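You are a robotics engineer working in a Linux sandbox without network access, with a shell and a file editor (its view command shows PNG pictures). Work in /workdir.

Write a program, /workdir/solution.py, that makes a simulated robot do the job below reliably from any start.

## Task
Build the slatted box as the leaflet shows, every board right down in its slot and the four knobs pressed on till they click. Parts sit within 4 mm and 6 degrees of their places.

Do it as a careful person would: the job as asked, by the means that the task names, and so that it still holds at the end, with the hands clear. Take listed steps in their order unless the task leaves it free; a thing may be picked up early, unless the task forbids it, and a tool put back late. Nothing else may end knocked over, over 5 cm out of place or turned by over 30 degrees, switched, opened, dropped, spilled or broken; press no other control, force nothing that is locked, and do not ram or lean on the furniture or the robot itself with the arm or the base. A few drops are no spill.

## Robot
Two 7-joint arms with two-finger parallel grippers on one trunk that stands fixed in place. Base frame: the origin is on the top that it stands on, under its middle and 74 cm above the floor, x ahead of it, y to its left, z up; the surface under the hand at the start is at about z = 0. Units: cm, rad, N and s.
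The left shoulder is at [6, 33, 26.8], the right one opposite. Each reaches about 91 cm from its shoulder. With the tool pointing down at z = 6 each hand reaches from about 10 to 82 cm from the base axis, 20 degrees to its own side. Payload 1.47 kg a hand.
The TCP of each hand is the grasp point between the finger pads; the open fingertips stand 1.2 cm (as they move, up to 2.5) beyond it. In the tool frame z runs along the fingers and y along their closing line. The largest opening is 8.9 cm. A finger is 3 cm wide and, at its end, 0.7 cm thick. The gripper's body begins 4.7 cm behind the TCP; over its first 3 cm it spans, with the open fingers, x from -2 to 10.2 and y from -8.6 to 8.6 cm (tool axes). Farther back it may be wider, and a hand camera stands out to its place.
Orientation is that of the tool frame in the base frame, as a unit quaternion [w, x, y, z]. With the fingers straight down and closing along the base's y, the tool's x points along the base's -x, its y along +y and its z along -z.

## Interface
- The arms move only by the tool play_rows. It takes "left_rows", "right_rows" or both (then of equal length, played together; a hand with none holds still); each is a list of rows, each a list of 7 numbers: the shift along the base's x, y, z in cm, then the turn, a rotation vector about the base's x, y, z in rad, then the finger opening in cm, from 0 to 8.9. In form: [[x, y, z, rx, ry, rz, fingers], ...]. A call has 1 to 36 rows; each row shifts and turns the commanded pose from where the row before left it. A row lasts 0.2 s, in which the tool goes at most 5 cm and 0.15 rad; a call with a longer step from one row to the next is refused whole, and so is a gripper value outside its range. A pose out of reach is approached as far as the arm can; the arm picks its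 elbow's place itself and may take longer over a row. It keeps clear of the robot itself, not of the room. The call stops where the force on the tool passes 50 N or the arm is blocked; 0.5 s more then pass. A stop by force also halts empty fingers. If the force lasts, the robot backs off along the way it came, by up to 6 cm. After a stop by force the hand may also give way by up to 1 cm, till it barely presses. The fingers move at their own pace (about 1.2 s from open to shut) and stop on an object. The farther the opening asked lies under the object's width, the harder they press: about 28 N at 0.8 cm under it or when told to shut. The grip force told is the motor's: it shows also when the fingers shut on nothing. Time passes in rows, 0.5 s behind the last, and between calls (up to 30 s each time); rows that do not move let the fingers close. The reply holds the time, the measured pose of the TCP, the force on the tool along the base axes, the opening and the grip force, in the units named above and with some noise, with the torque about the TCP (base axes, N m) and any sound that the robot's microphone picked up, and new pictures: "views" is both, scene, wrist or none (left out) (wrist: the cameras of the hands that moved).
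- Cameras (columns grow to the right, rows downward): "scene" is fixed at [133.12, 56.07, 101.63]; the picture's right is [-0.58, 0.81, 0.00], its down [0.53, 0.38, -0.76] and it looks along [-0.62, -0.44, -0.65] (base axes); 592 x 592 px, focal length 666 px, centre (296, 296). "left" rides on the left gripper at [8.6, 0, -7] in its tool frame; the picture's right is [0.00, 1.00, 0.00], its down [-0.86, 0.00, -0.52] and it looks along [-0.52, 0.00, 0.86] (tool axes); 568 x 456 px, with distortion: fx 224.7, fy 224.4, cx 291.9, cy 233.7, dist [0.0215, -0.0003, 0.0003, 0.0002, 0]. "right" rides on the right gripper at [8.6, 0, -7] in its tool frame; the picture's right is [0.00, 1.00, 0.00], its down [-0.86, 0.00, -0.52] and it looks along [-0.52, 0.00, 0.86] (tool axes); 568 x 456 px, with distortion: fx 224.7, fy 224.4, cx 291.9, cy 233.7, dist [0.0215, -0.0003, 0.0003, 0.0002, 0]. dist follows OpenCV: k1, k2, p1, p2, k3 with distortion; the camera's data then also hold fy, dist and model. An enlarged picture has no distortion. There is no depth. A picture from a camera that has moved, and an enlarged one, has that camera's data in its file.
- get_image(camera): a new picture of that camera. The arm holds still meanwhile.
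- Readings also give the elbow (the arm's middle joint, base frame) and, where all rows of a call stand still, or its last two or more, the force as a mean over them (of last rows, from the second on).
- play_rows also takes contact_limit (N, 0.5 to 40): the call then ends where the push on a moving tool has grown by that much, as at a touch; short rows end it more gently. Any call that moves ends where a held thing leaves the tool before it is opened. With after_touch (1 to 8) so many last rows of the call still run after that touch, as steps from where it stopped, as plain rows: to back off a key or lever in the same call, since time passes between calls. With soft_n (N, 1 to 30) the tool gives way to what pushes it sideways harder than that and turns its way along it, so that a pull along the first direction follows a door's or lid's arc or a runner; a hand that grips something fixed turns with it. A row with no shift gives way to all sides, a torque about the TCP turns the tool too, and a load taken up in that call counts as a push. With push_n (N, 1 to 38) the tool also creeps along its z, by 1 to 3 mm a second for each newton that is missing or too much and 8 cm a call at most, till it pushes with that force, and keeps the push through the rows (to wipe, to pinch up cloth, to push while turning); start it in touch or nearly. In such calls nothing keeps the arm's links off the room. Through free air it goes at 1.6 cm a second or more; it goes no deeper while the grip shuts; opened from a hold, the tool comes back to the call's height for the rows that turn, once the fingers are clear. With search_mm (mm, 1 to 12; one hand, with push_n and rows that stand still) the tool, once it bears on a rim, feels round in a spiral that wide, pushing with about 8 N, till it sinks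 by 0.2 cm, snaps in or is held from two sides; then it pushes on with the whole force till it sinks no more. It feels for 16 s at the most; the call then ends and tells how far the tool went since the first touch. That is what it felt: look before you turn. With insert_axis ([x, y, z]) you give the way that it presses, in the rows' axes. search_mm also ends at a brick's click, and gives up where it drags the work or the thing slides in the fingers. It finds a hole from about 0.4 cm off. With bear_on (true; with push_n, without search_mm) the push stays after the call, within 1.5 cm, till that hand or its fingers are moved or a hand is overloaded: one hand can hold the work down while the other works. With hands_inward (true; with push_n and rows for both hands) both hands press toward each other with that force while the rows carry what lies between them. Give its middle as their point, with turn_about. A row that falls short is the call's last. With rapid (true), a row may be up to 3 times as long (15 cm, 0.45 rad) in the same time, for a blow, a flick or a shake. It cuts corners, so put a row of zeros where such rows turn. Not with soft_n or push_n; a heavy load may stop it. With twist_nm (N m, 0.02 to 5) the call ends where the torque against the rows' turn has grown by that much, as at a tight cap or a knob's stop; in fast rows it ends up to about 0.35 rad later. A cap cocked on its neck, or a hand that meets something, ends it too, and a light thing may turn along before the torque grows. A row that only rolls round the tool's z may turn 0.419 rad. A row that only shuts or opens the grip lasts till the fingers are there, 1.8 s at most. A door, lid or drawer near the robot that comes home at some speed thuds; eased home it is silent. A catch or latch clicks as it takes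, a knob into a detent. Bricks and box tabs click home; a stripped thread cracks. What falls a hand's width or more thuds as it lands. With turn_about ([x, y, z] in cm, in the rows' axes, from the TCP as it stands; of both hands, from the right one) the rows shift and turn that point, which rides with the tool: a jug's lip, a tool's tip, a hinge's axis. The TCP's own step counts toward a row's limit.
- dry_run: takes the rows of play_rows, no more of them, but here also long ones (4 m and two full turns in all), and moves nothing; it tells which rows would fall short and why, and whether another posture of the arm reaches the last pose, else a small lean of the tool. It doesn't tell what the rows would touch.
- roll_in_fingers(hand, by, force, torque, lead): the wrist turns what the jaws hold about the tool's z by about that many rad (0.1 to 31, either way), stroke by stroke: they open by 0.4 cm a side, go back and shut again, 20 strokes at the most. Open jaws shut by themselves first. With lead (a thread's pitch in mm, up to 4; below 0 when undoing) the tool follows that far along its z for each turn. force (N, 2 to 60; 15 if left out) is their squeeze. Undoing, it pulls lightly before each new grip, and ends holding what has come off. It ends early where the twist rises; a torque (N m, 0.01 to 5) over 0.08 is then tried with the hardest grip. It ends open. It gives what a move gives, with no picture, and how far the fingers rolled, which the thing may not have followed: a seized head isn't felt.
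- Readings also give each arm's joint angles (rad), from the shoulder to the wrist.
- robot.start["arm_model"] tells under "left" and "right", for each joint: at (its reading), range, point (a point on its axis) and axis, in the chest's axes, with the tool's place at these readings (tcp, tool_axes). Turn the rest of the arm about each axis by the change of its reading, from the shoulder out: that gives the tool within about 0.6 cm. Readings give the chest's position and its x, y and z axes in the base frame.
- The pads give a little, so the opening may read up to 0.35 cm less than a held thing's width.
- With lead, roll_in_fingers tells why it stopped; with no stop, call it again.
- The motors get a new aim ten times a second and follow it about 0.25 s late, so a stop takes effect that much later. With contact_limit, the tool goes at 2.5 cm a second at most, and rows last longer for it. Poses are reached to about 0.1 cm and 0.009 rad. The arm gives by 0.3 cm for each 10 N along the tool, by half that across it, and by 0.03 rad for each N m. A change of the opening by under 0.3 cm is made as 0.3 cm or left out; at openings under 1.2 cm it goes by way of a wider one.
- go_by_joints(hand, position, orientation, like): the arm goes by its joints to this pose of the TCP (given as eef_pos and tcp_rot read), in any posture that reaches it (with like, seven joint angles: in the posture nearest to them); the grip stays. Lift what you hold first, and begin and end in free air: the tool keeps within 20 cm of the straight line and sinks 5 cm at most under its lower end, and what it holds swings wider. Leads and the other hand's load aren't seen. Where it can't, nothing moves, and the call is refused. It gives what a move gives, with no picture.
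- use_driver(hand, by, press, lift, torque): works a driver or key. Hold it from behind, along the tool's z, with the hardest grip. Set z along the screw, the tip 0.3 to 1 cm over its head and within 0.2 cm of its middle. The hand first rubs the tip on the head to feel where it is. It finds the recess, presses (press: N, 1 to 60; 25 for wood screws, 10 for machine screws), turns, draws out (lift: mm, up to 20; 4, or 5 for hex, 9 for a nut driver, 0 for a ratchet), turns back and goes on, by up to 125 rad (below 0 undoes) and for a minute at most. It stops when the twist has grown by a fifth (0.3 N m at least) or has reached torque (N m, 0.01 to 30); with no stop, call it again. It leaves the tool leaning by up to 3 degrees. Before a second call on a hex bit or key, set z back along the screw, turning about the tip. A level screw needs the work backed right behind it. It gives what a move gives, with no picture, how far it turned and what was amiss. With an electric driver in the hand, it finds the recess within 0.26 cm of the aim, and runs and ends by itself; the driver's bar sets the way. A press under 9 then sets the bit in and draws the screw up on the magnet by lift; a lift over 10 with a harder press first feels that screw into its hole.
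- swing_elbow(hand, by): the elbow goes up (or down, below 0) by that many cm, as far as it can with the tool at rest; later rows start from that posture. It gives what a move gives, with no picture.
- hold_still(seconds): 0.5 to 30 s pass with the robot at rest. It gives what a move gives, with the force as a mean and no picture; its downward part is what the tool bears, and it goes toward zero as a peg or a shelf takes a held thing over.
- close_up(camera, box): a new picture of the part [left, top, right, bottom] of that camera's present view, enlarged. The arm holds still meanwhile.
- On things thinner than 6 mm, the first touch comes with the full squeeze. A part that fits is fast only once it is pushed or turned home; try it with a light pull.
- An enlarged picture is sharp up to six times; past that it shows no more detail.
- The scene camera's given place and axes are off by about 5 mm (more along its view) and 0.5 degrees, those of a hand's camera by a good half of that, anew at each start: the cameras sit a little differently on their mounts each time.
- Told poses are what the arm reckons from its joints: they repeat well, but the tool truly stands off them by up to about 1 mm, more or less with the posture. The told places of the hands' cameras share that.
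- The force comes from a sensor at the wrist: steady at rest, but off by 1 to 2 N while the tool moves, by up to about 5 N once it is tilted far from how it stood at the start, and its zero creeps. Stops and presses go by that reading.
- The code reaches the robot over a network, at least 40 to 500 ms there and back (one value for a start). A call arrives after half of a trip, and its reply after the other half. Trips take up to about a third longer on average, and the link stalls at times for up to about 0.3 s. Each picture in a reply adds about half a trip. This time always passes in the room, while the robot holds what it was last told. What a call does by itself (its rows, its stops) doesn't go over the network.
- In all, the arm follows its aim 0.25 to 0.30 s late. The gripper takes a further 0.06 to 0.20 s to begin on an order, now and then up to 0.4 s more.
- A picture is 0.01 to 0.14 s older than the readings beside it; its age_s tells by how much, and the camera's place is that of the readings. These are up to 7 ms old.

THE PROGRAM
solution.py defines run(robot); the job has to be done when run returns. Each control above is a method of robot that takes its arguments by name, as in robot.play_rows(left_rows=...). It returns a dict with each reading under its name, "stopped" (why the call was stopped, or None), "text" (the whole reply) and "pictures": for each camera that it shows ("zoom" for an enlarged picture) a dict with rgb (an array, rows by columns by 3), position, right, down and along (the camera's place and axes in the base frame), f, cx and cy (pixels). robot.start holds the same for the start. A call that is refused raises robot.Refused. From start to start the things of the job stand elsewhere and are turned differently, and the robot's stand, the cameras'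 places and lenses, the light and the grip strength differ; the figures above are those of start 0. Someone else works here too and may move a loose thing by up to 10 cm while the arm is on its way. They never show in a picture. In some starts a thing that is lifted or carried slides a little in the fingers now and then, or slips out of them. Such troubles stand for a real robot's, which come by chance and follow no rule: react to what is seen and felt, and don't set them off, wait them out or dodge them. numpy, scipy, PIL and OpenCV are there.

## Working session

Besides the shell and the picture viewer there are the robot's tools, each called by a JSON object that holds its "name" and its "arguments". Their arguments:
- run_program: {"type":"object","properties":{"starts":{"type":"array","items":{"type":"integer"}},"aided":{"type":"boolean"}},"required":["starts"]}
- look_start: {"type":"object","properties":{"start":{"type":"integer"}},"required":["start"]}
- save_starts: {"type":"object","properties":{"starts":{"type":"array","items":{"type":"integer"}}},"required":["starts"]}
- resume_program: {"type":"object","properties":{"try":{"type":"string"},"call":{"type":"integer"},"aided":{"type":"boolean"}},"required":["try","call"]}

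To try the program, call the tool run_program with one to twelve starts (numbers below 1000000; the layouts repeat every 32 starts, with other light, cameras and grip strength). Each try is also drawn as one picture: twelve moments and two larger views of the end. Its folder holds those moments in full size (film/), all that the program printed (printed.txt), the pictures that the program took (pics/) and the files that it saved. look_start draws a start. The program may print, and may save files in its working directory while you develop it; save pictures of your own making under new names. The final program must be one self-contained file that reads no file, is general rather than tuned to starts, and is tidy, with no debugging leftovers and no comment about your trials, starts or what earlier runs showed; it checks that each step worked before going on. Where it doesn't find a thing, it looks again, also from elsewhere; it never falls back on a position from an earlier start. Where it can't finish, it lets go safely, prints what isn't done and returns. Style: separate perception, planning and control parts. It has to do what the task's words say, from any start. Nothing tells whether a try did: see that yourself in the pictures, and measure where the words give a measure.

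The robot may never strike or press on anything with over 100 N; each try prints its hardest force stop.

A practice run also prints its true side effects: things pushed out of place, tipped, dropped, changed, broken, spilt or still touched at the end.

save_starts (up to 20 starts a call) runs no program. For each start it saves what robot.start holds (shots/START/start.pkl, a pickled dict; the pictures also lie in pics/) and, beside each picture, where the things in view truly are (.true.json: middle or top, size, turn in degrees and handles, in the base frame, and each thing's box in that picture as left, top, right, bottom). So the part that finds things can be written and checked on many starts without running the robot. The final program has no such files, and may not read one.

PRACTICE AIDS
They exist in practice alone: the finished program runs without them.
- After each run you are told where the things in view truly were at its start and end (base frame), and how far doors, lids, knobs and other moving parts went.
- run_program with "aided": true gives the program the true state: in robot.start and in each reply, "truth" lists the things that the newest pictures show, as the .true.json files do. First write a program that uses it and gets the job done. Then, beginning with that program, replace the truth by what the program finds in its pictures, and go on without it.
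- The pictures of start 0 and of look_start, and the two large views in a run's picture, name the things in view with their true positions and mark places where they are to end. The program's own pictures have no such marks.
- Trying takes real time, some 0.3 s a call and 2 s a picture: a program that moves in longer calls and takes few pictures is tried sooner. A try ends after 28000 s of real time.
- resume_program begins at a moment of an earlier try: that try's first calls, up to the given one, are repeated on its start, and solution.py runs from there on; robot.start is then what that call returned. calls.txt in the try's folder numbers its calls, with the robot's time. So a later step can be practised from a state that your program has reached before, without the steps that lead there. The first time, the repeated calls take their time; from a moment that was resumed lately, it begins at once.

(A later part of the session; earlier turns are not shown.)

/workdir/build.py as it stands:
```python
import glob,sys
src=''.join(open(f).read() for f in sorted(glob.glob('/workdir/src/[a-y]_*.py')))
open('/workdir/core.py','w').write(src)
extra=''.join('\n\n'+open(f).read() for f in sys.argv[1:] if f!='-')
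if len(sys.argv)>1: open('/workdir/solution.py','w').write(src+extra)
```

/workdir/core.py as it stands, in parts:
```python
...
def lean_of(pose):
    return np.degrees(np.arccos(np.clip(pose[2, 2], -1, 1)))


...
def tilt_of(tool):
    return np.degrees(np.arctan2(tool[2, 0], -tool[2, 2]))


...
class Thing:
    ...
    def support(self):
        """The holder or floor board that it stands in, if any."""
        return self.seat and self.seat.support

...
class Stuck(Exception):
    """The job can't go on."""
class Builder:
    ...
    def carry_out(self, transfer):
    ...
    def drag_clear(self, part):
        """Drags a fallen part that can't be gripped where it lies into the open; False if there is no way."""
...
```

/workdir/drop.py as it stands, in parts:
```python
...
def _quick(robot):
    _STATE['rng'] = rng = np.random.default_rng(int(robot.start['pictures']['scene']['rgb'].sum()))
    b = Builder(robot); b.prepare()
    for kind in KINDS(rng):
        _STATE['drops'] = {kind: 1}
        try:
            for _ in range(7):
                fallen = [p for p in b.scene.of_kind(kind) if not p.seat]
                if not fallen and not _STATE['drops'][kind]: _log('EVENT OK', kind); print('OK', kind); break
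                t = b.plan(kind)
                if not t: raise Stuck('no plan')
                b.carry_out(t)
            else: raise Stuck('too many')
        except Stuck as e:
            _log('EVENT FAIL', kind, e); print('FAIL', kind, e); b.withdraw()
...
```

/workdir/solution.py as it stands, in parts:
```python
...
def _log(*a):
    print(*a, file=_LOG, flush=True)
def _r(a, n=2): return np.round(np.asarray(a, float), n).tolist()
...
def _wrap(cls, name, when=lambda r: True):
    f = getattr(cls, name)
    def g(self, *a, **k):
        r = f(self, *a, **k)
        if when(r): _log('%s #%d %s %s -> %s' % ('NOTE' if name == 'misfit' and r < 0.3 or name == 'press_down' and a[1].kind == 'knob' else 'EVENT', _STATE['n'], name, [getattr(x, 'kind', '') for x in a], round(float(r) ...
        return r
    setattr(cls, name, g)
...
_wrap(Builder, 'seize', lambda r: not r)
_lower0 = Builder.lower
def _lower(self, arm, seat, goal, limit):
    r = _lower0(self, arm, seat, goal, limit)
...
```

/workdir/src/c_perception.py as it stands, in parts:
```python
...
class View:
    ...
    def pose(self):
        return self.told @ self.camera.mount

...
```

```bash
cd /workdir && python - <<'EOF'
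s=open('hook.py').read()
s=s.replace("_lower0 = Builder.lower\n","""_wrap(Builder, 'shows_seated')
_righting0, _dragging0 = righting, dragging
def righting(things, knob):
    t = _righting0(things, knob)
    _log('EVENT righting', t and '%s lean %.0f grasp tilt %d world tilt %.0f -> %s lean %.0f cost %.1f' % (t.side, lean_of(knob.pose), t.grasp.tilt, tilt_of(knob.pose @ t.grasp.pose), _r(t.seat.pose[:3, 3], 0), lean_of(t.seat.pose), t.cost)); return t
def dragging(things, part):
    w = _dragging0(things, part)
    _log('EVENT dragging', part.kind, w and (w[0], _r(w[1][:3, 3], 1), round(tilt_of(w[1])), _r(w[2], 1))); return w
_lower0 = Builder.lower
""")
open('hook.py','w').write(s)
s=open('drop.py').read()
s=s.replace("""                if not t: raise Stuck('no plan')
                b.carry_out(t)
""","""                if t: b.carry_out(t)
                elif not any(b.drag_clear(p) for p in fallen): raise Stuck('no plan')
""").replace("range(7)","range(10)")
open('drop.py','w').write(s)
EOF
cat > q1.py <<'EOF'
KINDS = lambda rng: ['knob', 'knob', 'green slat', 'knob', 'end board', 'post', 'divider']
_run0 = _quick
_rescue1 = rescue
def rescue(things, part, seats):
    return _rescue1(things, part, [s for s in seats if part.kind in ('post', 'divider', 'knob') or s.support.kind != 'floor'])
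EOF
cat src/c_perception.py
```

```text
# ======================================================================================================
# Perception: shapes are found by their colours, then laid onto the edges in the pictures
# ======================================================================================================

# The hue of each paint as (log R/G, log B/G), with the table taken as white.
HUES = {"plain": (0.0, 0.0), "wood": (0.21, -0.32), "teal": (-0.22, -0.05), "sage": (-0.20, -0.18),
        "mint": (-0.41, -0.27), "cream": (0.06, -0.15), "pink": (0.43, 0.11)}
PAINTS = set(HUES) - {"plain"}
EDGE_STEP = 4.0               # pixels between the points at which an outline is checked

# How far a pose may be off, as three shifts (cm) and three turns (rad) in its own axes.
ON_TABLE = (2.0, 2.0, 0.08, 0.003, 0.003, 0.2)
ON_MOUNT = (0.3, 0.3, 0.3, 0.006, 0.006, 0.006)
IN_SLOT = (0.25, 0.08, 0.05, 0.015, 0.004, 0.015)
IN_HAND = (0.2, 0.04, 0.4, 0.004, 0.05, 0.004)
LET_GO = (0.1, 0.1, 0.4, 0.01, 0.015, 0.01)
FALLEN = (0.7, 0.7, 0.7, 0.15, 0.15, 0.15)
AS_FOUND = (0.2, 0.2, 0.2, 0.02, 0.02, 0.02)
FLAT = (2.0, 2.0, 0.02, 0.001, 0.001, 0.2)
FIXED = (1e-6,) * 6
SWELL = 0.02                  # by which all edges in a picture may show too far out or in


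@dataclass
class Camera:
    """What has been learnt about a camera: how it truly sits on its mount, and its colour cast."""
    mount: np.ndarray
    cast: np.ndarray | None = None


class View:
    """An undistorted picture and where it was taken from; `blockers` stand in front of the lens."""

    def __init__(self, camera, picture, blockers=()):
        self.camera, self.blockers = camera, list(blockers)
        self.rgb = picture["rgb"].astype(np.float32)
        self.focal = picture["f"]
        self.centre = np.array([picture["cx"], picture["cy"]]) - 0.5
        self.told = np.eye(4)
        self.told[:3] = np.column_stack([picture[key] for key in ("right", "down", "along", "position")])

    @property
    def pose(self):
        return self.told @ self.camera.mount

    def project(self, points):
        """The pixels and the depths of points."""
        local = apply(inverse(self.pose), points)
        return self.centre + self.focal * local[..., :2] / np.maximum(local[..., 2:], 0.1), local[..., 2]

    def rays(self, pixels):
        rays = np.column_stack([(pixels - self.centre) / self.focal, np.ones(len(pixels))]) @ self.pose[:3, :3].T
        return rays / np.linalg.norm(rays, axis=1)[:, None]

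    def contains(self, pixels, margin=4):
        return ((pixels > margin) & (pixels < np.array(self.rgb.shape[1::-1]) - margin)).all(-1)

    def trace(self, pixels, scene):
        """For each pixel the distance, the thing and the colour that ought to show there."""
        rays = self.rays(pixels)
        distance = np.full(len(rays), np.inf)
        owner, colour = np.full(len(rays), None), np.full(len(rays), "plain", object)
        for thing in [*scene, *self.blockers]:
            into = inverse(thing.pose)
            origin, local_rays = apply(into, self.pose[:3, 3]), rays @ into[:3, :3].T
            for solid in thing.solids:
                entry = solid.entry(origin, local_rays)
                nearer = entry < distance
                distance[nearer], owner[nearer], colour[nearer] = entry[nearer], thing, solid.colour
        return distance, owner, colour

    def mask_without(self, things):
        """Zero where these things show, one elsewhere."""
        mask = np.ones(self.rgb.shape[:2], np.float32)
        for thing in things:
            for solid in thing.solids:
                pixels, depth = self.project(apply(thing.pose, solid.skin))
                if (depth > 1).sum() > 2:
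                    cv2.fillConvexPoly(mask, cv2.convexHull(pixels[depth > 1].astype(np.int32)), 0)
        return cv2.erode(mask, np.ones((5, 5)))

    @cached_property
    def hue(self):
        level = np.log(cv2.GaussianBlur(self.rgb, (0, 0), 0.9) + 4)
        hue = level[..., [0, 2]] - level[..., [1]]
        if self.camera.cast is None:
            table = self.project(np.mgrid[40:70, -45:45, 0:1].reshape(3, -1).T)[0]
            table = table[self.contains(table)][None]
            brightness = sample(level[..., 1], table)[0]
            self.camera.cast = np.median(sample(hue, table)[0][brightness > np.percentile(brightness, 30)], axis=0)
        return hue - self.camera.cast

    @cached_property
    def likeness(self):
        """For each paint, how likely each pixel is to show it."""
        odds = {paint: (1 + (hue_gap(self.hue, paint) / 0.11) ** 2) ** -4 for paint in HUES}
        total = sum(odds.values()) + 1e-4
        return {paint: (value / total).astype(np.float32) for paint, value in odds.items()}


def hue_gap(hues, paint):
    """How far hues lie from a paint's, which deepens in the shade."""
    pure = np.array(HUES[paint], np.float32)
    shade = np.clip(hues @ pure / (pure @ pure + 1e-9), 0.85, 1.5)
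    return np.linalg.norm(hues - shade[..., None] * pure, axis=-1)


def sample(image, pixels):
    return cv2.remap(np.ascontiguousarray(image), pixels.astype(np.float32), None, cv2.INTER_LINEAR,
                     borderMode=cv2.BORDER_REPLICATE)


def walk_round(view, ring):
    """Points at even steps of pixels round a closed line, and its outward normals in the picture."""
    pixels, depth = view.project(ring)
    sides = np.roll(pixels, -1, 0) - pixels
    lengths = np.linalg.norm(sides, axis=1) + 1e-9
    ends = np.cumsum(lengths)
    stations = np.arange(EDGE_STEP / 2, ends[-1], EDGE_STEP)
    side = np.searchsorted(ends, stations)
    share = 1 - (ends[side] - stations) / lengths[side]
    after = (side + 1) % len(ring)
    share = share * depth[side] / (share * depth[side] + (1 - share) * depth[after])
    points = ring[side] + share[:, None] * (ring[after] - ring[side])
    sense = np.sign(cv2.contourArea(pixels.astype(np.float32), oriented=True))
    return points, sense * np.column_stack([sides[side, 1], -sides[side, 0]]) / lengths[side, None]


@dataclass
class Edge:
    """A stretch of a thing's outline in a view."""
    points: np.ndarray
    normals: np.ndarray       # outward, in the picture
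    paint: str
    backdrop: np.ndarray | None     # the hues beyond it; None round a hole in the paint


def outline(view, thing, scene):
    """The edges of a thing that ought to show in a view."""
    loops = []
    for solid in thing.solids:
        corners = apply(thing.pose, solid.corners)
        pixels, depth = view.project(corners)
        if solid.colour in PAINTS and depth.min() > 1:
            hull = cv2.convexHull(pixels.astype(np.float32), returnPoints=False)[:, 0]
            loops.append((corners[hull], solid.colour, False))
    for rim in HOLES.get(thing.kind, []) if loops else []:
        rim = apply(thing.pose, rim)
        if unit(np.cross(rim[1] - rim[0], rim[2] - rim[1])) @ unit(view.pose[:3, 3] - rim[0]) > 0.25:
            loops.append((rim, thing.solids[0].colour, True))
    for ring, paint, is_hole in loops:
        points, normals = walk_round(view, ring)
        inside = view.contains(view.project(points)[0], margin=6)
        points, normals = points[inside], normals[inside]
        if len(points):
            pixels = view.project(points)[0]
            traced = view.trace(np.vstack([pixels - 1.5 * normals, pixels + 3 * normals]), scene)
            (_, beyond), (owner, neighbour), (within, without) = (np.split(values, 2) for values in traced)
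            if is_hole:
                shows = (owner == thing) & (neighbour == thing)
            else:
                shows = (owner == thing) & (within == paint) & (without != paint) & (without != "hand")
                shows &= beyond > np.linalg.norm(points - view.pose[:3, 3], axis=1) - 1.0
            if shows.any():
                backdrop = np.array([HUES.get(colour, HUES["plain"]) for colour in without[shows]])
                yield Edge(points[shows], normals[shows], paint, None if is_hole else backdrop)


def find_edge(view, edge, reach):
    """Where, within `reach` along the normals, the paint really ends: the pixels, and whether it does."""
    pixels, depth = view.project(edge.points)
    span = np.clip(reach * view.focal / depth, 2.5, 60)[:, None]
    steps = np.arange(-int(span.max()) - 6, int(span.max()) + 7)
    lines = pixels[:, None] + steps[None, :, None] * edge.normals[:, None]
    profile = sample(view.rgb, lines)
    slope = gaussian_filter1d(profile, 0.9, axis=1, order=1)
    contrast = np.linalg.norm(slope, axis=2) / (gaussian_filter1d(profile.mean(2), 2.0, axis=1) + 40)
    gap = hue_gap(sample(view.hue, lines), edge.paint)
    if edge.backdrop is None:
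        ending = np.roll(1 - gap / 0.3, -3, axis=1) * (slope.sum(2) > 0)
    else:
        match = np.maximum(1 - gap / (hue_gap(edge.backdrop, edge.paint)[:, None] + 0.02), 0)
        match = gaussian_filter1d(match, 0.8, axis=1)
        ending = np.roll(match, 3, axis=1) - np.roll(match, -3, axis=1)
    peaks = (contrast >= np.roll(contrast, 1, axis=1)) & (contrast >= np.roll(contrast, -1, axis=1))
    usable = peaks & (np.abs(steps) <= span) & (ending > 0.25) & (contrast > 0.025) & view.contains(lines)
    merit = np.where(usable, ending * np.sqrt(contrast) / (1 + (steps / span) ** 2), 0)
    rows, best = np.arange(len(pixels)), np.clip(merit.argmax(1), 1, len(steps) - 2)
    before, at, after = (contrast[rows, best + k] for k in (-1, 0, 1))
    exact = steps[best] + np.clip(0.5 * (before - after) / np.minimum(before - 2 * at + after, -1e-9), -0.5, 0.5)
    return pixels + exact[:, None] * edge.normals, merit.max(1) > 0


def fit(views, things, scene, spread, reach=1.0, pivot=None, calibrate=False):
    """Moves things as one body, about the pivot or the first of them, till their outlines meet the edges.

    With `calibrate` the views' camera is moved on its mount as well.
    """
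    start = (things[0].pose if pivot is None else pivot).copy()
    relative = [inverse(start) @ thing.pose for thing in things]
    camera = views[0].camera
    mount, body, state = camera.mount, start, np.zeros(12 + len(views))
    stiffness = np.r_[spread, ON_MOUNT if calibrate else FIXED, [SWELL] * len(views)] ** -2.0
    for span in np.geomspace(reach, 0.12, 3 + int(3 * reach)):
        matches = []
        for view, thing in itertools.product(views, things):
            for edge in outline(view, thing, scene):
                targets, found = find_edge(view, edge, span)
                matches.append((view, apply(inverse(body), edge.points[found]), edge.normals[found], targets[found]))
        for _ in range(4):
            curvature, gradient = np.diag(stiffness), stiffness * state
            for view, points, normals, targets in matches:
                into_view = inverse(view.pose) @ body
                local = apply(into_view, points)
                pixel = local[:, 2] / view.focal
                swell = np.tile([other is view for other in views], (len(points), 1))
                miss = (normals * (view.centre + local[:, :2] / pixel[:, None] - targets)).sum(1) * pixel
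                miss += swell @ state[12:]
                pull = np.column_stack([normals, -(normals * local[:, :2]).sum(1) / local[:, 2]])
                own_pull = pull @ into_view[:3, :3]
                slopes = np.hstack([own_pull, np.cross(points, own_pull), -pull, -np.cross(local, pull), swell])
                weights = 2 * pixel / (0.025 ** 2 + (0.3 * pixel) ** 2) / (1 + (miss / (span / 3 + pixel / 2)) ** 2) ** 2
                curvature = curvature + slopes.T @ (weights[:, None] * slopes)
                gradient = gradient + slopes.T @ (weights * miss)
            state = state - np.linalg.solve(curvature, gradient)
            body = start @ small_motion(state[:6])
            if calibrate:
                camera.mount = mount @ small_motion(state[6:12])
        for thing, place in zip(things, relative):
            thing.pose = body @ place


def outline_met(views, things, scene):
    """How many cm of the things' outlines ought to show in the views, and how many of them do.

    An edge isn't missed where the picture is overexposed.
    """
    due = met = 0.0
    for view, thing in itertools.product(views, things):
        for edge in outline(view, thing, scene):
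            pixels, depth = view.project(edge.points)
            found = find_edge(view, edge, 0.12)[1]
            glaring = sample(view.rgb, (pixels - 2 * edge.normals)[None])[0].max(1) > 248
            due += EDGE_STEP * depth[found | ~glaring].sum() / view.focal
            met += EDGE_STEP * depth[found].sum() / view.focal
    return due, met


def agreement(views, things, scene):
    """The share of the things' outlines that the views bear out; zero if too little of them shows."""
    due, met = outline_met(views, things, scene)
    return met / due if due > 2.0 else 0.0


def likely_poses(views, things, others, count):
    """The poses on the table of the first thing at which the things, as one body, best match their colours.

    Colours that the others account for are left out.
    """
    cell, margin = 0.5, 60
    grid = np.mgrid[15:85:cell, -70:70:cell].transpose(1, 2, 0)
    marks = [(point, solid.colour) for thing in things for solid in thing.solids if solid.colour in PAINTS
             for point in apply(inverse(things[0].pose) @ thing.pose, solid.marks)]
    marks = [marks[i] for i in np.random.default_rng(0).permutation(len(marks))[:200]]
    masks = [view.mask_without([*others, *view.blockers]) for view in views]

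    @lru_cache(None)
    def layer(height, paint):
        total, seen = 0.06, 0.3
        for view, mask in zip(views, masks):
            pixels, depth = view.project(np.dstack([grid, np.full(grid.shape[:2], height)]))
            shows = view.contains(pixels) * (depth > 1) * sample(mask, pixels)
            painted = 0.7 * view.likeness[paint] + 0.3 * (1 - view.likeness["plain"])
            total, seen = total + shows * sample(painted, pixels), seen + shows
        return np.pad((total / seen).astype(np.float32), margin)

    yaws = [0] if things[0].kind == "knob" else range(0, 360, 5)
    scores = np.zeros((len(yaws), *grid.shape[:2]), np.float32)
    for score, yaw in zip(scores, yaws):
        for (x, y, z), (_, colour) in zip(apply(frame(yaw=yaw), [point for point, _ in marks]), marks):
            i, j = margin + round(x / cell), margin + round(y / cell)
            score += layer(round(2 * z) / 2, colour)[i:i + grid.shape[0], j:j + grid.shape[1]]
    poses = []
    for _ in range(count):
        k, i, j = np.unravel_index(scores.argmax(), scores.shape)
        poses.append(frame([*grid[i, j], 0], yaws[k]))
        like = np.abs(wrap(np.array(yaws) - yaws[k])) < 25
        scores[like, max(i - 5, 0):i + 6, max(j - 5, 0):j + 6] = 0
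    return poses


def paint_evidence(view, points, paint, others):
    """How much a view speaks for a paint at points, or against it; zero where other things hide or explain it."""
    pixels = np.dstack(np.meshgrid(*(np.arange(0, size, 2) for size in view.rgb.shape[1::-1])))
    distance, owner, colour = view.trace(pixels.reshape(-1, 2), others)
    distance[(colour == paint) | [thing is not None and thing.kind == "leaflet" for thing in owner]] = 0
    telling = cv2.erode(np.minimum(distance, 1000).reshape(pixels.shape[:2]), np.ones((3, 3)))
    pixels, depth = view.project(points)
    shows = view.contains(pixels) & (depth > 1)
    shows &= np.linalg.norm(points - view.pose[:3, 3], axis=-1) < sample(telling, pixels / 2) + 0.5
    return shows * (sample(view.likeness[paint], pixels) - 0.4)


def likely_falls(views, part, others, count):
    """The poses, however turned, at which a part best fills the space where the views show its paint."""
    cell, low, shape = 0.5, np.array([10, -75, -0.25]), np.array([160, 300, 32])
    cells = low + cell * np.moveaxis(np.indices(shape), 0, -1)
    paint, middle = part.solids[0].colour, np.array([0, 0, part.height / 2])
    evidence = sum(paint_evidence(view, cells.reshape(shape[0], -1, 3), paint, others) for view in views)
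    evidence = evidence.reshape(shape)
    evidence[..., 0] = -1
    rng, swarm = np.random.default_rng(0), 400
    marks = rng.permutation(np.vstack([solid.marks for solid in part.solids if solid.colour == paint]))[:120] - middle

    def merit_of(middles, turns):
        points = middles[:, None] + marks @ turns.as_matrix().transpose(0, 2, 1)
        indices = np.clip(np.round((points - low) / cell).astype(int), 0, shape - 1)
        return evidence[tuple(indices.T)].mean(0)

    weights = np.maximum(evidence, 0).ravel() ** 4 + 1e-12
    middles = rng.choice(cells.reshape(-1, 3), swarm, p=weights / weights.sum())
    turns = Rotation.from_quat(rng.normal(size=(swarm, 4)))
    merits = merit_of(middles, turns)
    for boldness in np.geomspace(1, 0.03, 400):
        tried = (middles + rng.normal(0, 2.0 * boldness, (swarm, 3)),
                 Rotation.from_rotvec(rng.normal(0, 0.6 * boldness, (swarm, 3))) * turns)
        gains = merit_of(*tried) - merits
        better = gains > 0
        middles[better], turns[better], merits[better] = tried[0][better], tried[1][better], (merits + gains)[better]
    poses = []
    for best in np.argsort(-merits):
        pose = small_motion(np.r_[middles[best], turns[best].as_rotvec()]) @ frame(-middle)
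        if len(poses) < count and not any(is_near(pose @ frame(yaw=turn), other, 2.0, 25)
                                          for other in poses for turn in FITTING_TURNS[part.kind]):
            poses.append(pose)
    return poses


def knob_lies(knob, pose):
    """The ways in which a knob may lie about at this pose; they differ mainly in where its socket shows."""
    middle = np.array([0, 0, knob.height / 2])
    return [frame(apply(pose, middle), yaw, lean) @ frame(-middle)
            for lean, yaws in ((0, 1), (105, 9), (155, 4)) for yaw in np.arange(yaws) * 360 / yaws]


def carry_along(things, pose):
    """Moves things as one body so that the first comes to the pose."""
    motion = pose @ inverse(things[0].pose)
    for thing in things:
        thing.pose = motion @ thing.pose


def ranked(views, things, others, poses, spread):
    """Fits things as one body from each of these poses of the first: (agreement, fitted pose), best first."""
    before, scene, results = things[0].pose, [*things, *others], []
    for pose in poses:
        carry_along(things, pose)
        fit(views, things, scene, spread, reach=1.5)
        due, met = outline_met(views, things, scene)
        results.append((2 * met - due, met / max(due, 5.0), things[0].pose))
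    carry_along(things, before)
    return [result[1:] for result in sorted(results, key=lambda result: -result[0])]


def locate(views, things, others, count=4):
    """Looks for things that stand together anywhere on the table: (agreement, pose of the first), best first."""
    return ranked(views, things, others, likely_poses(views, things, others, count), ON_TABLE)


def groove_turn(view, post, scene):
    """By how much a post has to be turned for its grooves to be where they show; None if that isn't plain."""
    def shade(xs, ys):
        spots = apply(post.pose, [(x, y, POST_TOP) for x in xs for y in ys])
        pixels = view.project(spots)[0]
        shows = view.contains(pixels) & (view.trace(pixels, [t for t in scene if t is not post])[0]
                                         > np.linalg.norm(spots - view.pose[:3, 3], axis=1))
        return np.log(sample(view.rgb, pixels[None])[0] + 4) if shows.all() else None

    deep, across = np.linspace(0.8, 1.15, 3), np.linspace(-0.55, 0.0, 4)
    corners = shade((-1.1, -0.95, 0.95, 1.1), (-1.1, -0.95, 0.95, 1.1))
    merits = {}
    for turn, (sx, sy) in {0: (1, 1), 90: (-1, 1), 180: (-1, -1), -90: (1, -1)}.items():
        grooves = [shade(sx * deep, sy * across), shade(sx * across, sy * deep)]
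        if corners is None or any(groove is None for groove in grooves):
            return None
        merits[turn] = min(np.median(np.linalg.norm(groove - np.median(corners, axis=0), axis=1)) for groove in grooves)
    best, second = sorted(merits, key=merits.get, reverse=True)[:2]
    return best if merits[best] > 1.5 * merits[second] + 0.05 else None


def flattened(pose):
    return frame((*pose[:2, 3], 0), yaw_of(pose))


class Scene:
    """All that is known to be on the table or in a hand."""

    def __init__(self):
        self.things = []

    def of_kind(self, kind):
        return [thing for thing in self.things if thing.kind == kind]

    def group(self, thing):
        """The things that stand or move together with this one, the lowest first."""
        base = thing.support or thing
        return [base, *(other for other in self.things if other.support is base)]

    def apart_from(self, things):
        return [thing for thing in self.things if thing not in things]

    def discover(self, views, kind):
        """Takes note of the floor board, the leaflet or a holder with its parts, if the views show it."""
        base = Thing(kind, frame())
        depth, slots = HOLDERS.get(kind, (0, ()))
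        group = [base, *(Thing(part, frame(place), PLAIN_POST if part == "post" else None,
                               Seat(part, frame(place), base, depth, FITTING_TURNS[part])) for part, place in slots)]
        share, pose = locate(views, group, self.things)[0]
        if share > 0.55:
            carry_along(group, pose)
            self.things += group

    def discover_knobs(self, views):
        """Takes note of the knobs on the table that weren't known."""
        for share, pose in locate(views, [Thing("knob", frame())], self.things, count=10):
            if share > 0.7 and all(np.linalg.norm((pose - knob.pose)[:3, 3]) > 2 for knob in self.of_kind("knob")):
                self.things.append(Thing("knob", flattened(pose), seat=table_seat(flattened(pose))))

    def track(self, views, thing, reach=1.2):
        """Brings the pose of a thing and its group up to date; False if it isn't about where it was."""
        group = self.group(thing)
        before = group[0].pose
        carry_along(group, flattened(before))
        fit(views, group, self.things, ON_TABLE, reach)
        if agreement(views, group, self.things) > (0.45 if is_near(group[0].pose, before, 0.4, 1.5) else 0.65):
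            return True
        carry_along(group, before)
        return False

    def relocate(self, views, thing):
        """Finds a thing and its group that have been moved; False if the views don't show them."""
        group = self.group(thing)
        poses = [pose for share, pose in locate(views, group, self.apart_from(group), count=6) if share > 0.65]
        if poses:
            alike = [pose for pose in poses if np.linalg.norm((pose - poses[0])[:2, 3]) < 0.7]
            carry_along(group, min(alike, key=lambda pose: abs(yaw_of(inverse(group[0].pose) @ pose))))
        return bool(poses)

    def calibrate(self, views, floor):
        """Learns from views of the floor board how their camera sits on its mount; False if they disagree."""
        camera, before = views[0].camera, floor.pose
        floor.pose = flattened(before)
        fit(views, [floor], self.things, FLAT, reach=2.0, calibrate=True)
        if all(agreement([view], [floor], self.things) > 0.8 for view in views):
            return True
        camera.mount, floor.pose = np.eye(4), before
        return False

    def align(self, view, things, reach=0.8):
        """Corrects this one view by things whose poses are known; False if they don't show as they should."""
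        known, view.camera = view.camera, replace(view.camera)
        fit([view], things, self.things, FIXED, reach, calibrate=True)
        if agreement([view], things, self.things) > 0.5:
            return True
        view.camera = known
        return False

    def follow_in_hand(self, views, part, tool):
        """Corrects the pose of a part that may have slid or swung in the fingers."""
        held, results = inverse(tool) @ part.pose, []
        for swing in (0,) if part.kind == "knob" else (0, -10, 10, -22, 22, -36, 36, -50, 50):
            part.pose = tool @ frame(pitch=swing) @ held
            fit(views, [part], self.things, IN_HAND, reach=1.2, pivot=tool)
            results.append((agreement(views, [part], self.things) - 0.1 * bool(swing), part.pose))
            if results[-1][0] > 0.75:
                break
        share, pose = max(results, key=lambda result: result[0])
        part.pose = pose if share > 0.35 else tool @ held

    def find_seated(self, views, part, seat):
        """Takes note if a part that was lost just over this seat has dropped into it."""
        lost = part.pose
        if seat.support and np.linalg.norm((seat.pose - lost)[:2, 3]) < 4:
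            turn = min(seat.turns, key=lambda turn: abs(wrap(yaw_of(inverse(seat.pose) @ lost) - turn)))
            part.pose = seat.pose @ frame(yaw=turn)
            if self.misfit(views, part) < 0.8:
                part.seat = seat
                return True
        part.pose = lost
        return False

    def find_fallen(self, views, part, least_share):
        """Finds a part however it lies; False if the views don't show it."""
        others = self.apart_from([part])
        part.solids = PLAIN_POST if part.kind == "post" else part.solids
        share, pose = ranked(views, [part], others, likely_falls(views, part, others, 10), FALLEN)[0]
        if part.kind == "knob":
            share, pose = ranked(views, [part], others, knob_lies(part, pose), FALLEN)[0]
        if share < least_share:
            return False
        if part.kind.endswith("slat") and pose[2, 2] < 0:     # it is the same either way up
            pose = pose @ frame((0, 0, SLAT_HEIGHT), roll=180)
        part.pose, part.seat = pose, None
        self.rest_on_table(part)
        if part.kind == "knob" and lean_of(part.pose) < 20 and part.position[2] < 0.8:
            part.pose = flattened(part.pose)
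            part.seat = table_seat(part.pose)
        return True

    def refit(self, views, part):
        """Corrects the pose of a part that is in no seat; False if it doesn't show about there."""
        fit(views, [part], self.things, AS_FOUND)
        self.rest_on_table(part)
        return agreement(views, [part], self.things) > 0.5

    @staticmethod
    def rest_on_table(part):
        lowest = part.corners()[:, 2].min()
        if lowest < 0.3:
            part.pose = shifted(part.pose, (0, 0, -lowest))

    def read_grooves(self, view):
        for post in self.things:
            if post.solids is PLAIN_POST and post.seat:
                turn = groove_turn(view, post, self.things)
                if turn is not None:
                    post.pose, post.solids = post.pose @ frame(yaw=turn), SHAPES["post"]

    def misfit(self, views, part):
        """How far a part shows from where it is believed to be; infinite if it doesn't show there."""
        believed, corners = part.pose, part.corners()
        fit(views, [part], self.things, LET_GO, reach=1.0)
        share, shifts = agreement(views, [part], self.things), part.corners() - corners
        part.pose = believed
        return max(np.linalg.norm(shifts.mean(0)), shifts[:, 2].max()) if share > 0.55 else np.inf
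```

```bash
cd /workdir && python build.py hook.py drop.py q1.py && python -c "import solution" && rm -f log.txt && cp -r src src_v20
```

```text
(no output)
```

{"name": "run_program", "arguments": {"starts": [2,5,8,11,14,17,20,23], "aided": true}}

```text
start 2: the program ran to its end; ended at 1225 s after 476 calls; force stops 0; side effects: sc post2 on the floor; picture: runs/021_start2/film.png
truly, at the start (base frame, cm): mortised floor board middle [56.9, 1.5, 0.9], turned -45.0 degrees; corner post middle [61.8, 41.7, 6.8], turned -155.0 degrees; corner post middle [59.1, 47.3, 6.8], turned 115.0 degrees; corner post middle [53.5, 44.7, 6.8], turned -155.0 degrees; corner post middle [56.2, 39.1, 6.8], turned -65.0 degrees; side slat middle [54.4, -30.4, 2.8], turned 68.0 degrees; side slat middle [62.2, -33.6, 2.8], turned 68.0 degrees; side slat middle [58.3, -32.0, 2.8], turned 68.0 degrees; side slat middle [50.5, -28.8, 2.8], turned 68.0 degrees; end board middle [45.6, 22.7, 5.4], turned -178.0 degrees; end board middle [45.3, 31.3, 5.4], turned -178.0 degrees; divider board middle [45.4, 27.0, 5.4], turned -178.0 degrees; post knob middle [27.6, -34.3, 1.2], turned -103.0 degrees; post knob middle [34.3, -29.7, 1.2], turned -121.0 degrees; post knob middle [38.7, -20.9, 1.2], turned 76.0 degrees; post knob middle [34.3, -10.5, 1.2], turned 78.0 degrees
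truly, at the end (base frame, cm): mortised floor board middle [56.9, 1.5, 0.9], turned -45.0 degrees; corner post middle [61.8, 41.7, 6.8], turned -155.0 degrees; corner post middle [59.1, 47.3, 6.8], turned 115.0 degrees; corner post middle [71.6, -8.9, -72.7], turned 104.0 degrees; corner post middle [56.2, 39.1, 6.8], turned -65.0 degrees; side slat middle [54.4, -30.6, 2.8], turned 67.0 degrees; side slat middle [62.2, -33.6, 2.8], turned 68.0 degrees; side slat middle [58.1, -32.1, 2.8], turned 68.0 degrees; side slat middle [50.4, -29.0, 2.8], turned 67.0 degrees; end board middle [45.4, 23.0, 5.4], turned -178.0 degrees; end board middle [45.3, 31.3, 5.4], turned -178.0 degrees; divider board middle [48.4, 26.4, 10.4], turned -161.0 degrees; post knob middle [27.6, -34.3, 1.2], turned -103.0 degrees; post knob middle [34.3, -29.7, 1.2], turned -121.0 degrees; post knob middle [38.7, -20.9, 1.2], turned 76.0 degrees; post knob middle [32.1, -10.1, 1.2], turned 90.0 degrees
OK knob
OK knob
OK green slat
OK knob
OK end board
FAIL post a post has fallen and can't be found
FAIL divider a divider has fallen and can't be found
calls 476 real 1004 cpu 162

start 5: the program ran to its end; ended at 1175 s after 484 calls; force stops 0; side effects: sc slat0 on the floor; picture: runs/021_start5/film.png
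truly, at the start (base frame, cm): mortised floor board middle [50.1, -7.5, 0.9], turned 89.0 degrees; corner post middle [54.6, 25.3, 6.8], turned 170.0 degrees; corner post middle [55.6, 31.4, 6.8], turned 80.0 degrees; corner post middle [49.5, 32.4, 6.8], turned 170.0 degrees; corner post middle [48.4, 26.3, 6.8], turned -100.0 degrees; side slat middle [56.1, -39.6, 2.8], turned 93.0 degrees; side slat middle [64.5, -39.2, 2.8], turned 93.0 degrees; side slat middle [60.3, -39.4, 2.8], turned 93.0 degrees; side slat middle [51.9, -39.8, 2.8], turned 93.0 degrees; end board middle [44.5, 10.8, 5.4], turned 180.0 degrees; end board middle [44.6, 19.4, 5.4], turned 180.0 degrees; divider board middle [44.6, 15.1, 5.4], turned 180.0 degrees; post knob middle [31.9, -58.9, 1.2], turned 145.0 degrees; post knob middle [39.7, -39.3, 1.2], turned -156.0 degrees; post knob middle [23.1, -27.5, 1.2], turned -146.0 degrees; post knob middle [34.3, -25.9, 1.2], turned -9.0 degrees
truly, at the end (base frame, cm): mortised floor board middle [50.1, -7.5, 0.9], turned 89.0 degrees; corner post middle [54.6, 25.3, 6.8], turned 170.0 degrees; corner post middle [55.6, 31.4, 6.8], turned 80.0 degrees; corner post middle [49.6, 32.4, 6.8], turned 80.0 degrees; corner post middle [48.4, 26.3, 6.8], turned -100.0 degrees; side slat middle [102.7, -18.5, -71.7], turned -6.0 degrees; side slat middle [64.5, -39.2, 2.8], turned 93.0 degrees; side slat middle [60.3, -39.4, 2.8], turned 93.0 degrees; side slat middle [51.9, -39.8, 2.8], turned 93.0 degrees; end board middle [44.5, 10.7, 5.4], turned 179.0 degrees; end board middle [44.6, 19.3, 5.4], turned 179.0 degrees; divider board middle [50.0, -7.5, 5.2], turned 180.0 degrees; post knob middle [38.8, -6.7, 1.2], turned -161.0 degrees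; post knob middle [39.7, -39.3, 1.2], turned -156.0 degrees; post knob middle [23.1, -27.5, 1.2], turned -146.0 degrees; post knob middle [34.3, -25.9, 1.2], turned -9.0 degrees
OK knob
OK knob
FAIL green slat no plan
OK knob
OK end board
OK post
OK divider
calls 484 real 1086 cpu 173

start 8: the program ran to its end; ended at 1095 s after 418 calls; force stops 0; side effects: none; picture: runs/021_start8/film.png
truly, at the start (base frame, cm): mortised floor board middle [54.1, -17.9, 0.9], turned 102.0 degrees; corner post middle [59.7, 24.5, 6.8], turned -162.0 degrees; corner post middle [57.8, 30.4, 6.8], turned 108.0 degrees; corner post middle [51.9, 28.5, 6.8], turned -162.0 degrees; corner post middle [53.8, 22.6, 6.8], turned -72.0 degrees; side slat middle [59.8, -46.5, 2.8], turned 63.0 degrees; side slat middle [67.2, -50.4, 2.8], turned 63.0 degrees; side slat middle [63.5, -48.4, 2.8], turned 63.0 degrees; side slat middle [56.0, -44.6, 2.8], turned 63.0 degrees; end board middle [47.8, 2.6, 5.4], turned -153.0 degrees; end board middle [43.9, 10.3, 5.4], turned -153.0 degrees; divider board middle [45.8, 6.4, 5.4], turned -153.0 degrees; post knob middle [45.5, -47.7, 1.2], turned 59.0 degrees; post knob middle [44.9, -39.6, 1.2], turned -145.0 degrees; post knob middle [23.3, -31.7, 1.2], turned 120.0 degrees; post knob middle [37.5, -25.5, 1.2], turned -10.0 degrees
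truly, at the end (base frame, cm): mortised floor board middle [54.1, -17.9, 0.9], turned 102.0 degrees; corner post middle [59.7, 24.5, 6.8], turned -162.0 degrees; corner post middle [57.8, 30.3, 6.8], turned 108.0 degrees; corner post middle [51.9, 28.5, 6.8], turned -162.0 degrees; corner post middle [53.8, 22.6, 6.8], turned -72.0 degrees; side slat middle [63.0, -39.0, 2.3], turned 77.0 degrees; side slat middle [67.2, -50.4, 2.8], turned 63.0 degrees; side slat middle [63.6, -48.5, 2.8], turned 63.0 degrees; side slat middle [56.1, -44.6, 2.8], turned 63.0 degrees; end board middle [47.6, 2.5, 5.4], turned -153.0 degrees; end board middle [43.9, 10.3, 5.4], turned -153.0 degrees; divider board middle [45.8, 6.4, 5.4], turned -154.0 degrees; post knob middle [45.5, -47.7, 1.2], turned 59.0 degrees; post knob middle [38.3, -15.1, 1.2], turned -47.0 degrees; post knob middle [23.3, -31.7, 1.2], turned 120.0 degrees; post knob middle [46.6, -28.3, 1.2], turned -22.0 degrees
OK knob
OK knob
FAIL green slat no plan
OK knob
OK end board
OK post
OK divider
calls 418 real 904 cpu 144

start 11: the program ran to its end; ended at 2265 s after 895 calls; force stops 0; side effects: none; picture: runs/021_start11/film.png
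truly, at the start (base frame, cm): mortised floor board middle [58.6, -13.1, 0.9], turned 77.0 degrees; corner post middle [64.1, 23.4, 6.8], turned 155.0 degrees; corner post middle [66.7, 29.0, 6.8], turned 65.0 degrees; corner post middle [61.1, 31.7, 6.8], turned 155.0 degrees; corner post middle [58.5, 26.1, 6.8], turned -115.0 degrees; side slat middle [58.9, -42.3, 2.8], turned 79.0 degrees; side slat middle [67.2, -43.9, 2.8], turned 79.0 degrees; side slat middle [63.1, -43.1, 2.8], turned 79.0 degrees; side slat middle [54.8, -41.6, 2.8], turned 79.0 degrees; end board middle [52.3, 5.5, 5.4], turned 180.0 degrees; end board middle [52.4, 14.1, 5.4], turned 180.0 degrees; divider board middle [52.3, 9.8, 5.4], turned 180.0 degrees; post knob middle [38.6, -58.2, 1.2], turned 118.0 degrees; post knob middle [45.0, -36.8, 1.2], turned 169.0 degrees; post knob middle [41.1, -41.7, 1.2], turned 173.0 degrees; post knob middle [42.9, -28.4, 1.2], turned 123.0 degrees
truly, at the end (base frame, cm): mortised floor board middle [58.6, -13.1, 0.9], turned 77.0 degrees; corner post middle [64.1, 23.4, 6.8], turned 155.0 degrees; corner post middle [66.7, 29.0, 6.8], turned 65.0 degrees; corner post middle [61.1, 31.7, 6.8], turned 155.0 degrees; corner post middle [58.5, 26.0, 6.8], turned 155.0 degrees; side slat middle [59.0, -33.8, 2.6], turned 79.0 degrees; side slat middle [67.2, -43.9, 2.8], turned 79.0 degrees; side slat middle [63.1, -43.1, 2.8], turned 79.0 degrees; side slat middle [54.8, -41.5, 2.8], turned 79.0 degrees; end board middle [52.3, 5.6, 5.4], turned 180.0 degrees; end board middle [52.3, 14.2, 5.4], turned 180.0 degrees; divider board middle [58.6, -13.1, 5.2], turned 167.0 degrees; post knob middle [35.0, 24.0, 1.2], turned -92.0 degrees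; post knob middle [45.1, -35.7, 1.2], turned 171.0 degrees; post knob middle [35.6, -18.6, 1.2], turned 67.0 degrees; post knob middle [42.9, -28.4, 1.2], turned 123.0 degrees
OK knob
OK knob
FAIL green slat too many
OK knob
OK end board
OK post
OK divider
calls 895 real 2080 cpu 327

start 14: the program ran to its end; ended at 1986 s after 842 calls; force stops 0; side effects: sc end0 on the floor; picture: runs/021_start14/film.png
truly, at the start (base frame, cm): mortised floor board middle [57.3, 10.8, 0.9], turned -164.0 degrees; corner post middle [54.9, 45.3, 6.8], turned 166.0 degrees; corner post middle [56.4, 51.3, 6.8], turned 76.0 degrees; corner post middle [50.3, 52.8, 6.8], turned 166.0 degrees; corner post middle [48.9, 46.7, 6.8], turned -104.0 degrees; side slat middle [60.4, -14.3, 2.8], turned 64.0 degrees; side slat middle [67.9, -18.0, 2.8], turned 64.0 degrees; side slat middle [64.1, -16.2, 2.8], turned 64.0 degrees; side slat middle [56.6, -12.5, 2.8], turned 64.0 degrees; end board middle [49.2, 27.4, 5.4], turned 156.0 degrees; end board middle [52.7, 35.2, 5.4], turned 156.0 degrees; divider board middle [51.0, 31.3, 5.4], turned 156.0 degrees; post knob middle [29.1, -34.4, 1.2], turned -27.0 degrees; post knob middle [43.2, -32.5, 1.2], turned -120.0 degrees; post knob middle [42.6, -20.4, 1.2], turned -177.0 degrees; post knob middle [39.7, -2.5, 1.2], turned -105.0 degrees
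truly, at the end (base frame, cm): mortised floor board middle [57.3, 10.7, 0.9], turned -164.0 degrees; corner post middle [54.9, 45.3, 6.8], turned 166.0 degrees; corner post middle [56.3, 51.3, 6.8], turned 76.0 degrees; corner post middle [48.7, 1.8, 6.4], turned 106.0 degrees; corner post middle [48.8, 46.7, 6.8], turned -104.0 degrees; side slat middle [60.4, -14.3, 2.8], turned 64.0 degrees; side slat middle [67.9, -18.0, 2.8], turned 64.0 degrees; side slat middle [64.1, -16.2, 2.8], turned 64.0 degrees; side slat middle [56.6, -12.5, 2.8], turned 64.0 degrees; end board middle [108.2, 38.9, -73.6], turned 83.0 degrees; end board middle [52.6, 35.4, 5.4], turned 157.0 degrees; divider board middle [36.6, 23.3, 0.4], turned -175.0 degrees; post knob middle [29.1, -34.4, 1.2], turned -27.0 degrees; post knob middle [43.2, -32.5, 1.2], turned -120.0 degrees; post knob middle [42.6, -20.4, 1.2], turned -177.0 degrees; post knob middle [42.7, -5.6, 1.2], turned 21.0 degrees
OK knob
OK knob
FAIL green slat too many
OK knob
FAIL end board no plan
OK post
FAIL divider a divider can't be passed to the other hand
calls 842 real 1731 cpu 267

start 17: the program ran to its end; ended at 1062 s after 493 calls; force stops 0; side effects: sc post0 on the floor; sc divider on the floor; picture: runs/021_start17/film.png
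truly, at the start (base frame, cm): mortised floor board middle [57.7, -3.4, 0.9], turned -72.0 degrees; corner post middle [61.9, 30.1, 6.8], turned 167.0 degrees; corner post middle [63.3, 36.1, 6.8], turned 77.0 degrees; corner post middle [57.3, 37.5, 6.8], turned 167.0 degrees; corner post middle [55.9, 31.5, 6.8], turned -103.0 degrees; side slat middle [59.6, -36.9, 2.8], turned 89.0 degrees; side slat middle [68.0, -37.0, 2.8], turned 89.0 degrees; side slat middle [63.8, -37.0, 2.8], turned 89.0 degrees; side slat middle [55.4, -36.8, 2.8], turned 89.0 degrees; end board middle [46.2, 19.0, 5.4], turned -178.0 degrees; end board middle [45.9, 27.6, 5.4], turned -178.0 degrees; divider board middle [46.1, 23.3, 5.4], turned -178.0 degrees; post knob middle [43.7, -44.5, 1.2], turned 23.0 degrees; post knob middle [42.1, -28.6, 1.2], turned -174.0 degrees; post knob middle [34.2, -34.5, 1.2], turned -6.0 degrees; post knob middle [40.3, -7.9, 1.2], turned -143.0 degrees
truly, at the end (base frame, cm): mortised floor board middle [57.7, -3.4, 0.9], turned -72.0 degrees; corner post middle [125.8, 2.1, -72.7], turned 102.0 degrees; corner post middle [61.8, 30.1, 6.8], turned 77.0 degrees; corner post middle [57.3, 37.5, 6.8], turned 167.0 degrees; corner post middle [55.9, 31.5, 6.8], turned -103.0 degrees; side slat middle [59.7, -36.9, 2.8], turned 88.0 degrees; side slat middle [68.0, -37.0, 2.8], turned 89.0 degrees; side slat middle [63.8, -37.0, 2.8], turned 89.0 degrees; side slat middle [55.4, -36.8, 2.8], turned 89.0 degrees; end board middle [46.1, 19.1, 5.4], turned -178.0 degrees; end board middle [45.9, 27.6, 5.4], turned -178.0 degrees; divider board middle [83.5, 24.3, -73.6], turned 161.0 degrees; post knob middle [46.5, -37.0, 1.2], turned 39.0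 degrees; post knob middle [42.1, -28.6, 1.2], turned -174.0 degrees; post knob middle [36.1, 6.0, 1.2], turned 70.0 degrees; post knob middle [40.3, -7.9, 1.2], turned -143.0 degrees
OK knob
OK knob
OK green slat
OK knob
OK end board
OK post
FAIL divider a divider has fallen and can't be found
calls 493 real 940 cpu 141

start 20: the program ran to its end; ended at 1782 s after 727 calls; force stops 0; side effects: sc end1 on the floor; picture: runs/021_start20/film.png
truly, at the start (base frame, cm): mortised floor board middle [58.0, -1.1, 0.9], turned 158.0 degrees; corner post middle [51.2, 34.9, 6.8], turned -158.0 degrees; corner post middle [48.8, 40.6, 6.8], turned 112.0 degrees; corner post middle [43.1, 38.2, 6.8], turned -158.0 degrees; corner post middle [45.5, 32.5, 6.8], turned -68.0 degrees; side slat middle [59.6, -31.3, 2.8], turned 93.0 degrees; side slat middle [68.0, -30.9, 2.8], turned 93.0 degrees; side slat middle [63.8, -31.1, 2.8], turned 93.0 degrees; side slat middle [55.4, -31.6, 2.8], turned 93.0 degrees; end board middle [60.8, 18.2, 5.4], turned 179.0 degrees; end board middle [60.9, 26.8, 5.4], turned 179.0 degrees; divider board middle [60.9, 22.5, 5.4], turned 179.0 degrees; post knob middle [44.4, -42.8, 1.2], turned -140.0 degrees; post knob middle [24.1, -24.3, 1.2], turned 163.0 degrees; post knob middle [41.0, -34.6, 1.2], turned -116.0 degrees; post knob middle [42.5, -20.1, 1.2], turned 79.0 degrees
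truly, at the end (base frame, cm): mortised floor board middle [57.9, -1.2, 0.9], turned 159.0 degrees; corner post middle [51.2, 34.9, 6.8], turned -157.0 degrees; corner post middle [50.2, 8.4, 6.4], turned -111.0 degrees; corner post middle [43.1, 38.2, 6.8], turned -157.0 degrees; corner post middle [45.5, 32.5, 6.8], turned -67.0 degrees; side slat middle [59.7, -31.3, 2.8], turned 93.0 degrees; side slat middle [68.0, -30.9, 2.8], turned 93.0 degrees; side slat middle [63.8, -31.1, 2.8], turned 93.0 degrees; side slat middle [55.4, -31.6, 2.8], turned 93.0 degrees; end board middle [61.1, 18.5, 5.4], turned 178.0 degrees; end board middle [84.0, 9.7, -73.6], turned 15.0 degrees; divider board middle [57.9, -1.3, 5.2], turned 69.0 degrees; post knob middle [44.4, -42.8, 1.2], turned -140.0 degrees; post knob middle [24.1, -24.3, 1.2], turned 163.0 degrees; post knob middle [44.6, -12.7, 1.2], turned -120.0 degrees; post knob middle [50.9, -10.0, 1.2], turned 77.0 degrees
OK knob
OK knob
OK green slat
OK knob
FAIL end board no plan
OK post
OK divider
calls 727 real 1597 cpu 270

start 23: the program ran to its end; ended at 1195 s after 524 calls; force stops 0; side effects: sc post1 on the floor; picture: runs/021_start23/film.png
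truly, at the start (base frame, cm): mortised floor board middle [46.9, -3.7, 0.9], turned 88.0 degrees; corner post middle [64.4, 33.3, 6.8], turned -149.0 degrees; corner post middle [61.1, 38.6, 6.8], turned 121.0 degrees; corner post middle [55.8, 35.4, 6.8], turned -149.0 degrees; corner post middle [59.1, 30.1, 6.8], turned -59.0 degrees; side slat middle [48.5, -36.3, 2.8], turned 58.0 degrees; side slat middle [55.7, -40.7, 2.8], turned 58.0 degrees; side slat middle [52.1, -38.5, 2.8], turned 58.0 degrees; side slat middle [45.0, -34.1, 2.8], turned 58.0 degrees; end board middle [55.9, 13.2, 5.4], turned 172.0 degrees; end board middle [57.2, 21.7, 5.4], turned 172.0 degrees; divider board middle [56.5, 17.5, 5.4], turned 172.0 degrees; post knob middle [33.7, -38.8, 1.2], turned -35.0 degrees; post knob middle [25.0, -25.1, 1.2], turned -83.0 degrees; post knob middle [30.8, -27.8, 1.2], turned 43.0 degrees; post knob middle [35.5, -21.6, 1.2], turned -79.0 degrees
truly, at the end (base frame, cm): mortised floor board middle [46.9, -3.7, 0.9], turned 88.0 degrees; corner post middle [64.4, 33.3, 6.8], turned -149.0 degrees; corner post middle [106.8, 27.0, -72.7], turned 114.0 degrees; corner post middle [55.8, 35.4, 6.8], turned -149.0 degrees; corner post middle [59.1, 30.1, 6.8], turned -59.0 degrees; side slat middle [48.6, -36.3, 2.8], turned -122.0 degrees; side slat middle [55.7, -40.7, 2.8], turned 58.0 degrees; side slat middle [52.1, -38.5, 2.8], turned 58.0 degrees; side slat middle [45.0, -34.1, 2.8], turned 59.0 degrees; end board middle [56.0, 13.3, 5.4], turned 171.0 degrees; end board middle [57.1, 21.8, 5.4], turned 172.0 degrees; divider board middle [46.9, -3.7, 5.2], turned 178.0 degrees; post knob middle [33.7, -38.8, 1.2], turned -35.0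 degrees; post knob middle [60.0, -24.0, 1.2], turned -151.0 degrees; post knob middle [30.8, -27.8, 1.2], turned 43.0 degrees; post knob middle [35.5, -21.6, 1.2], turned -79.0 degrees
OK knob
OK knob
OK green slat
OK knob
OK end board
FAIL post a post has fallen and can't be found
OK divider
calls 524 real 1039 cpu 170
```

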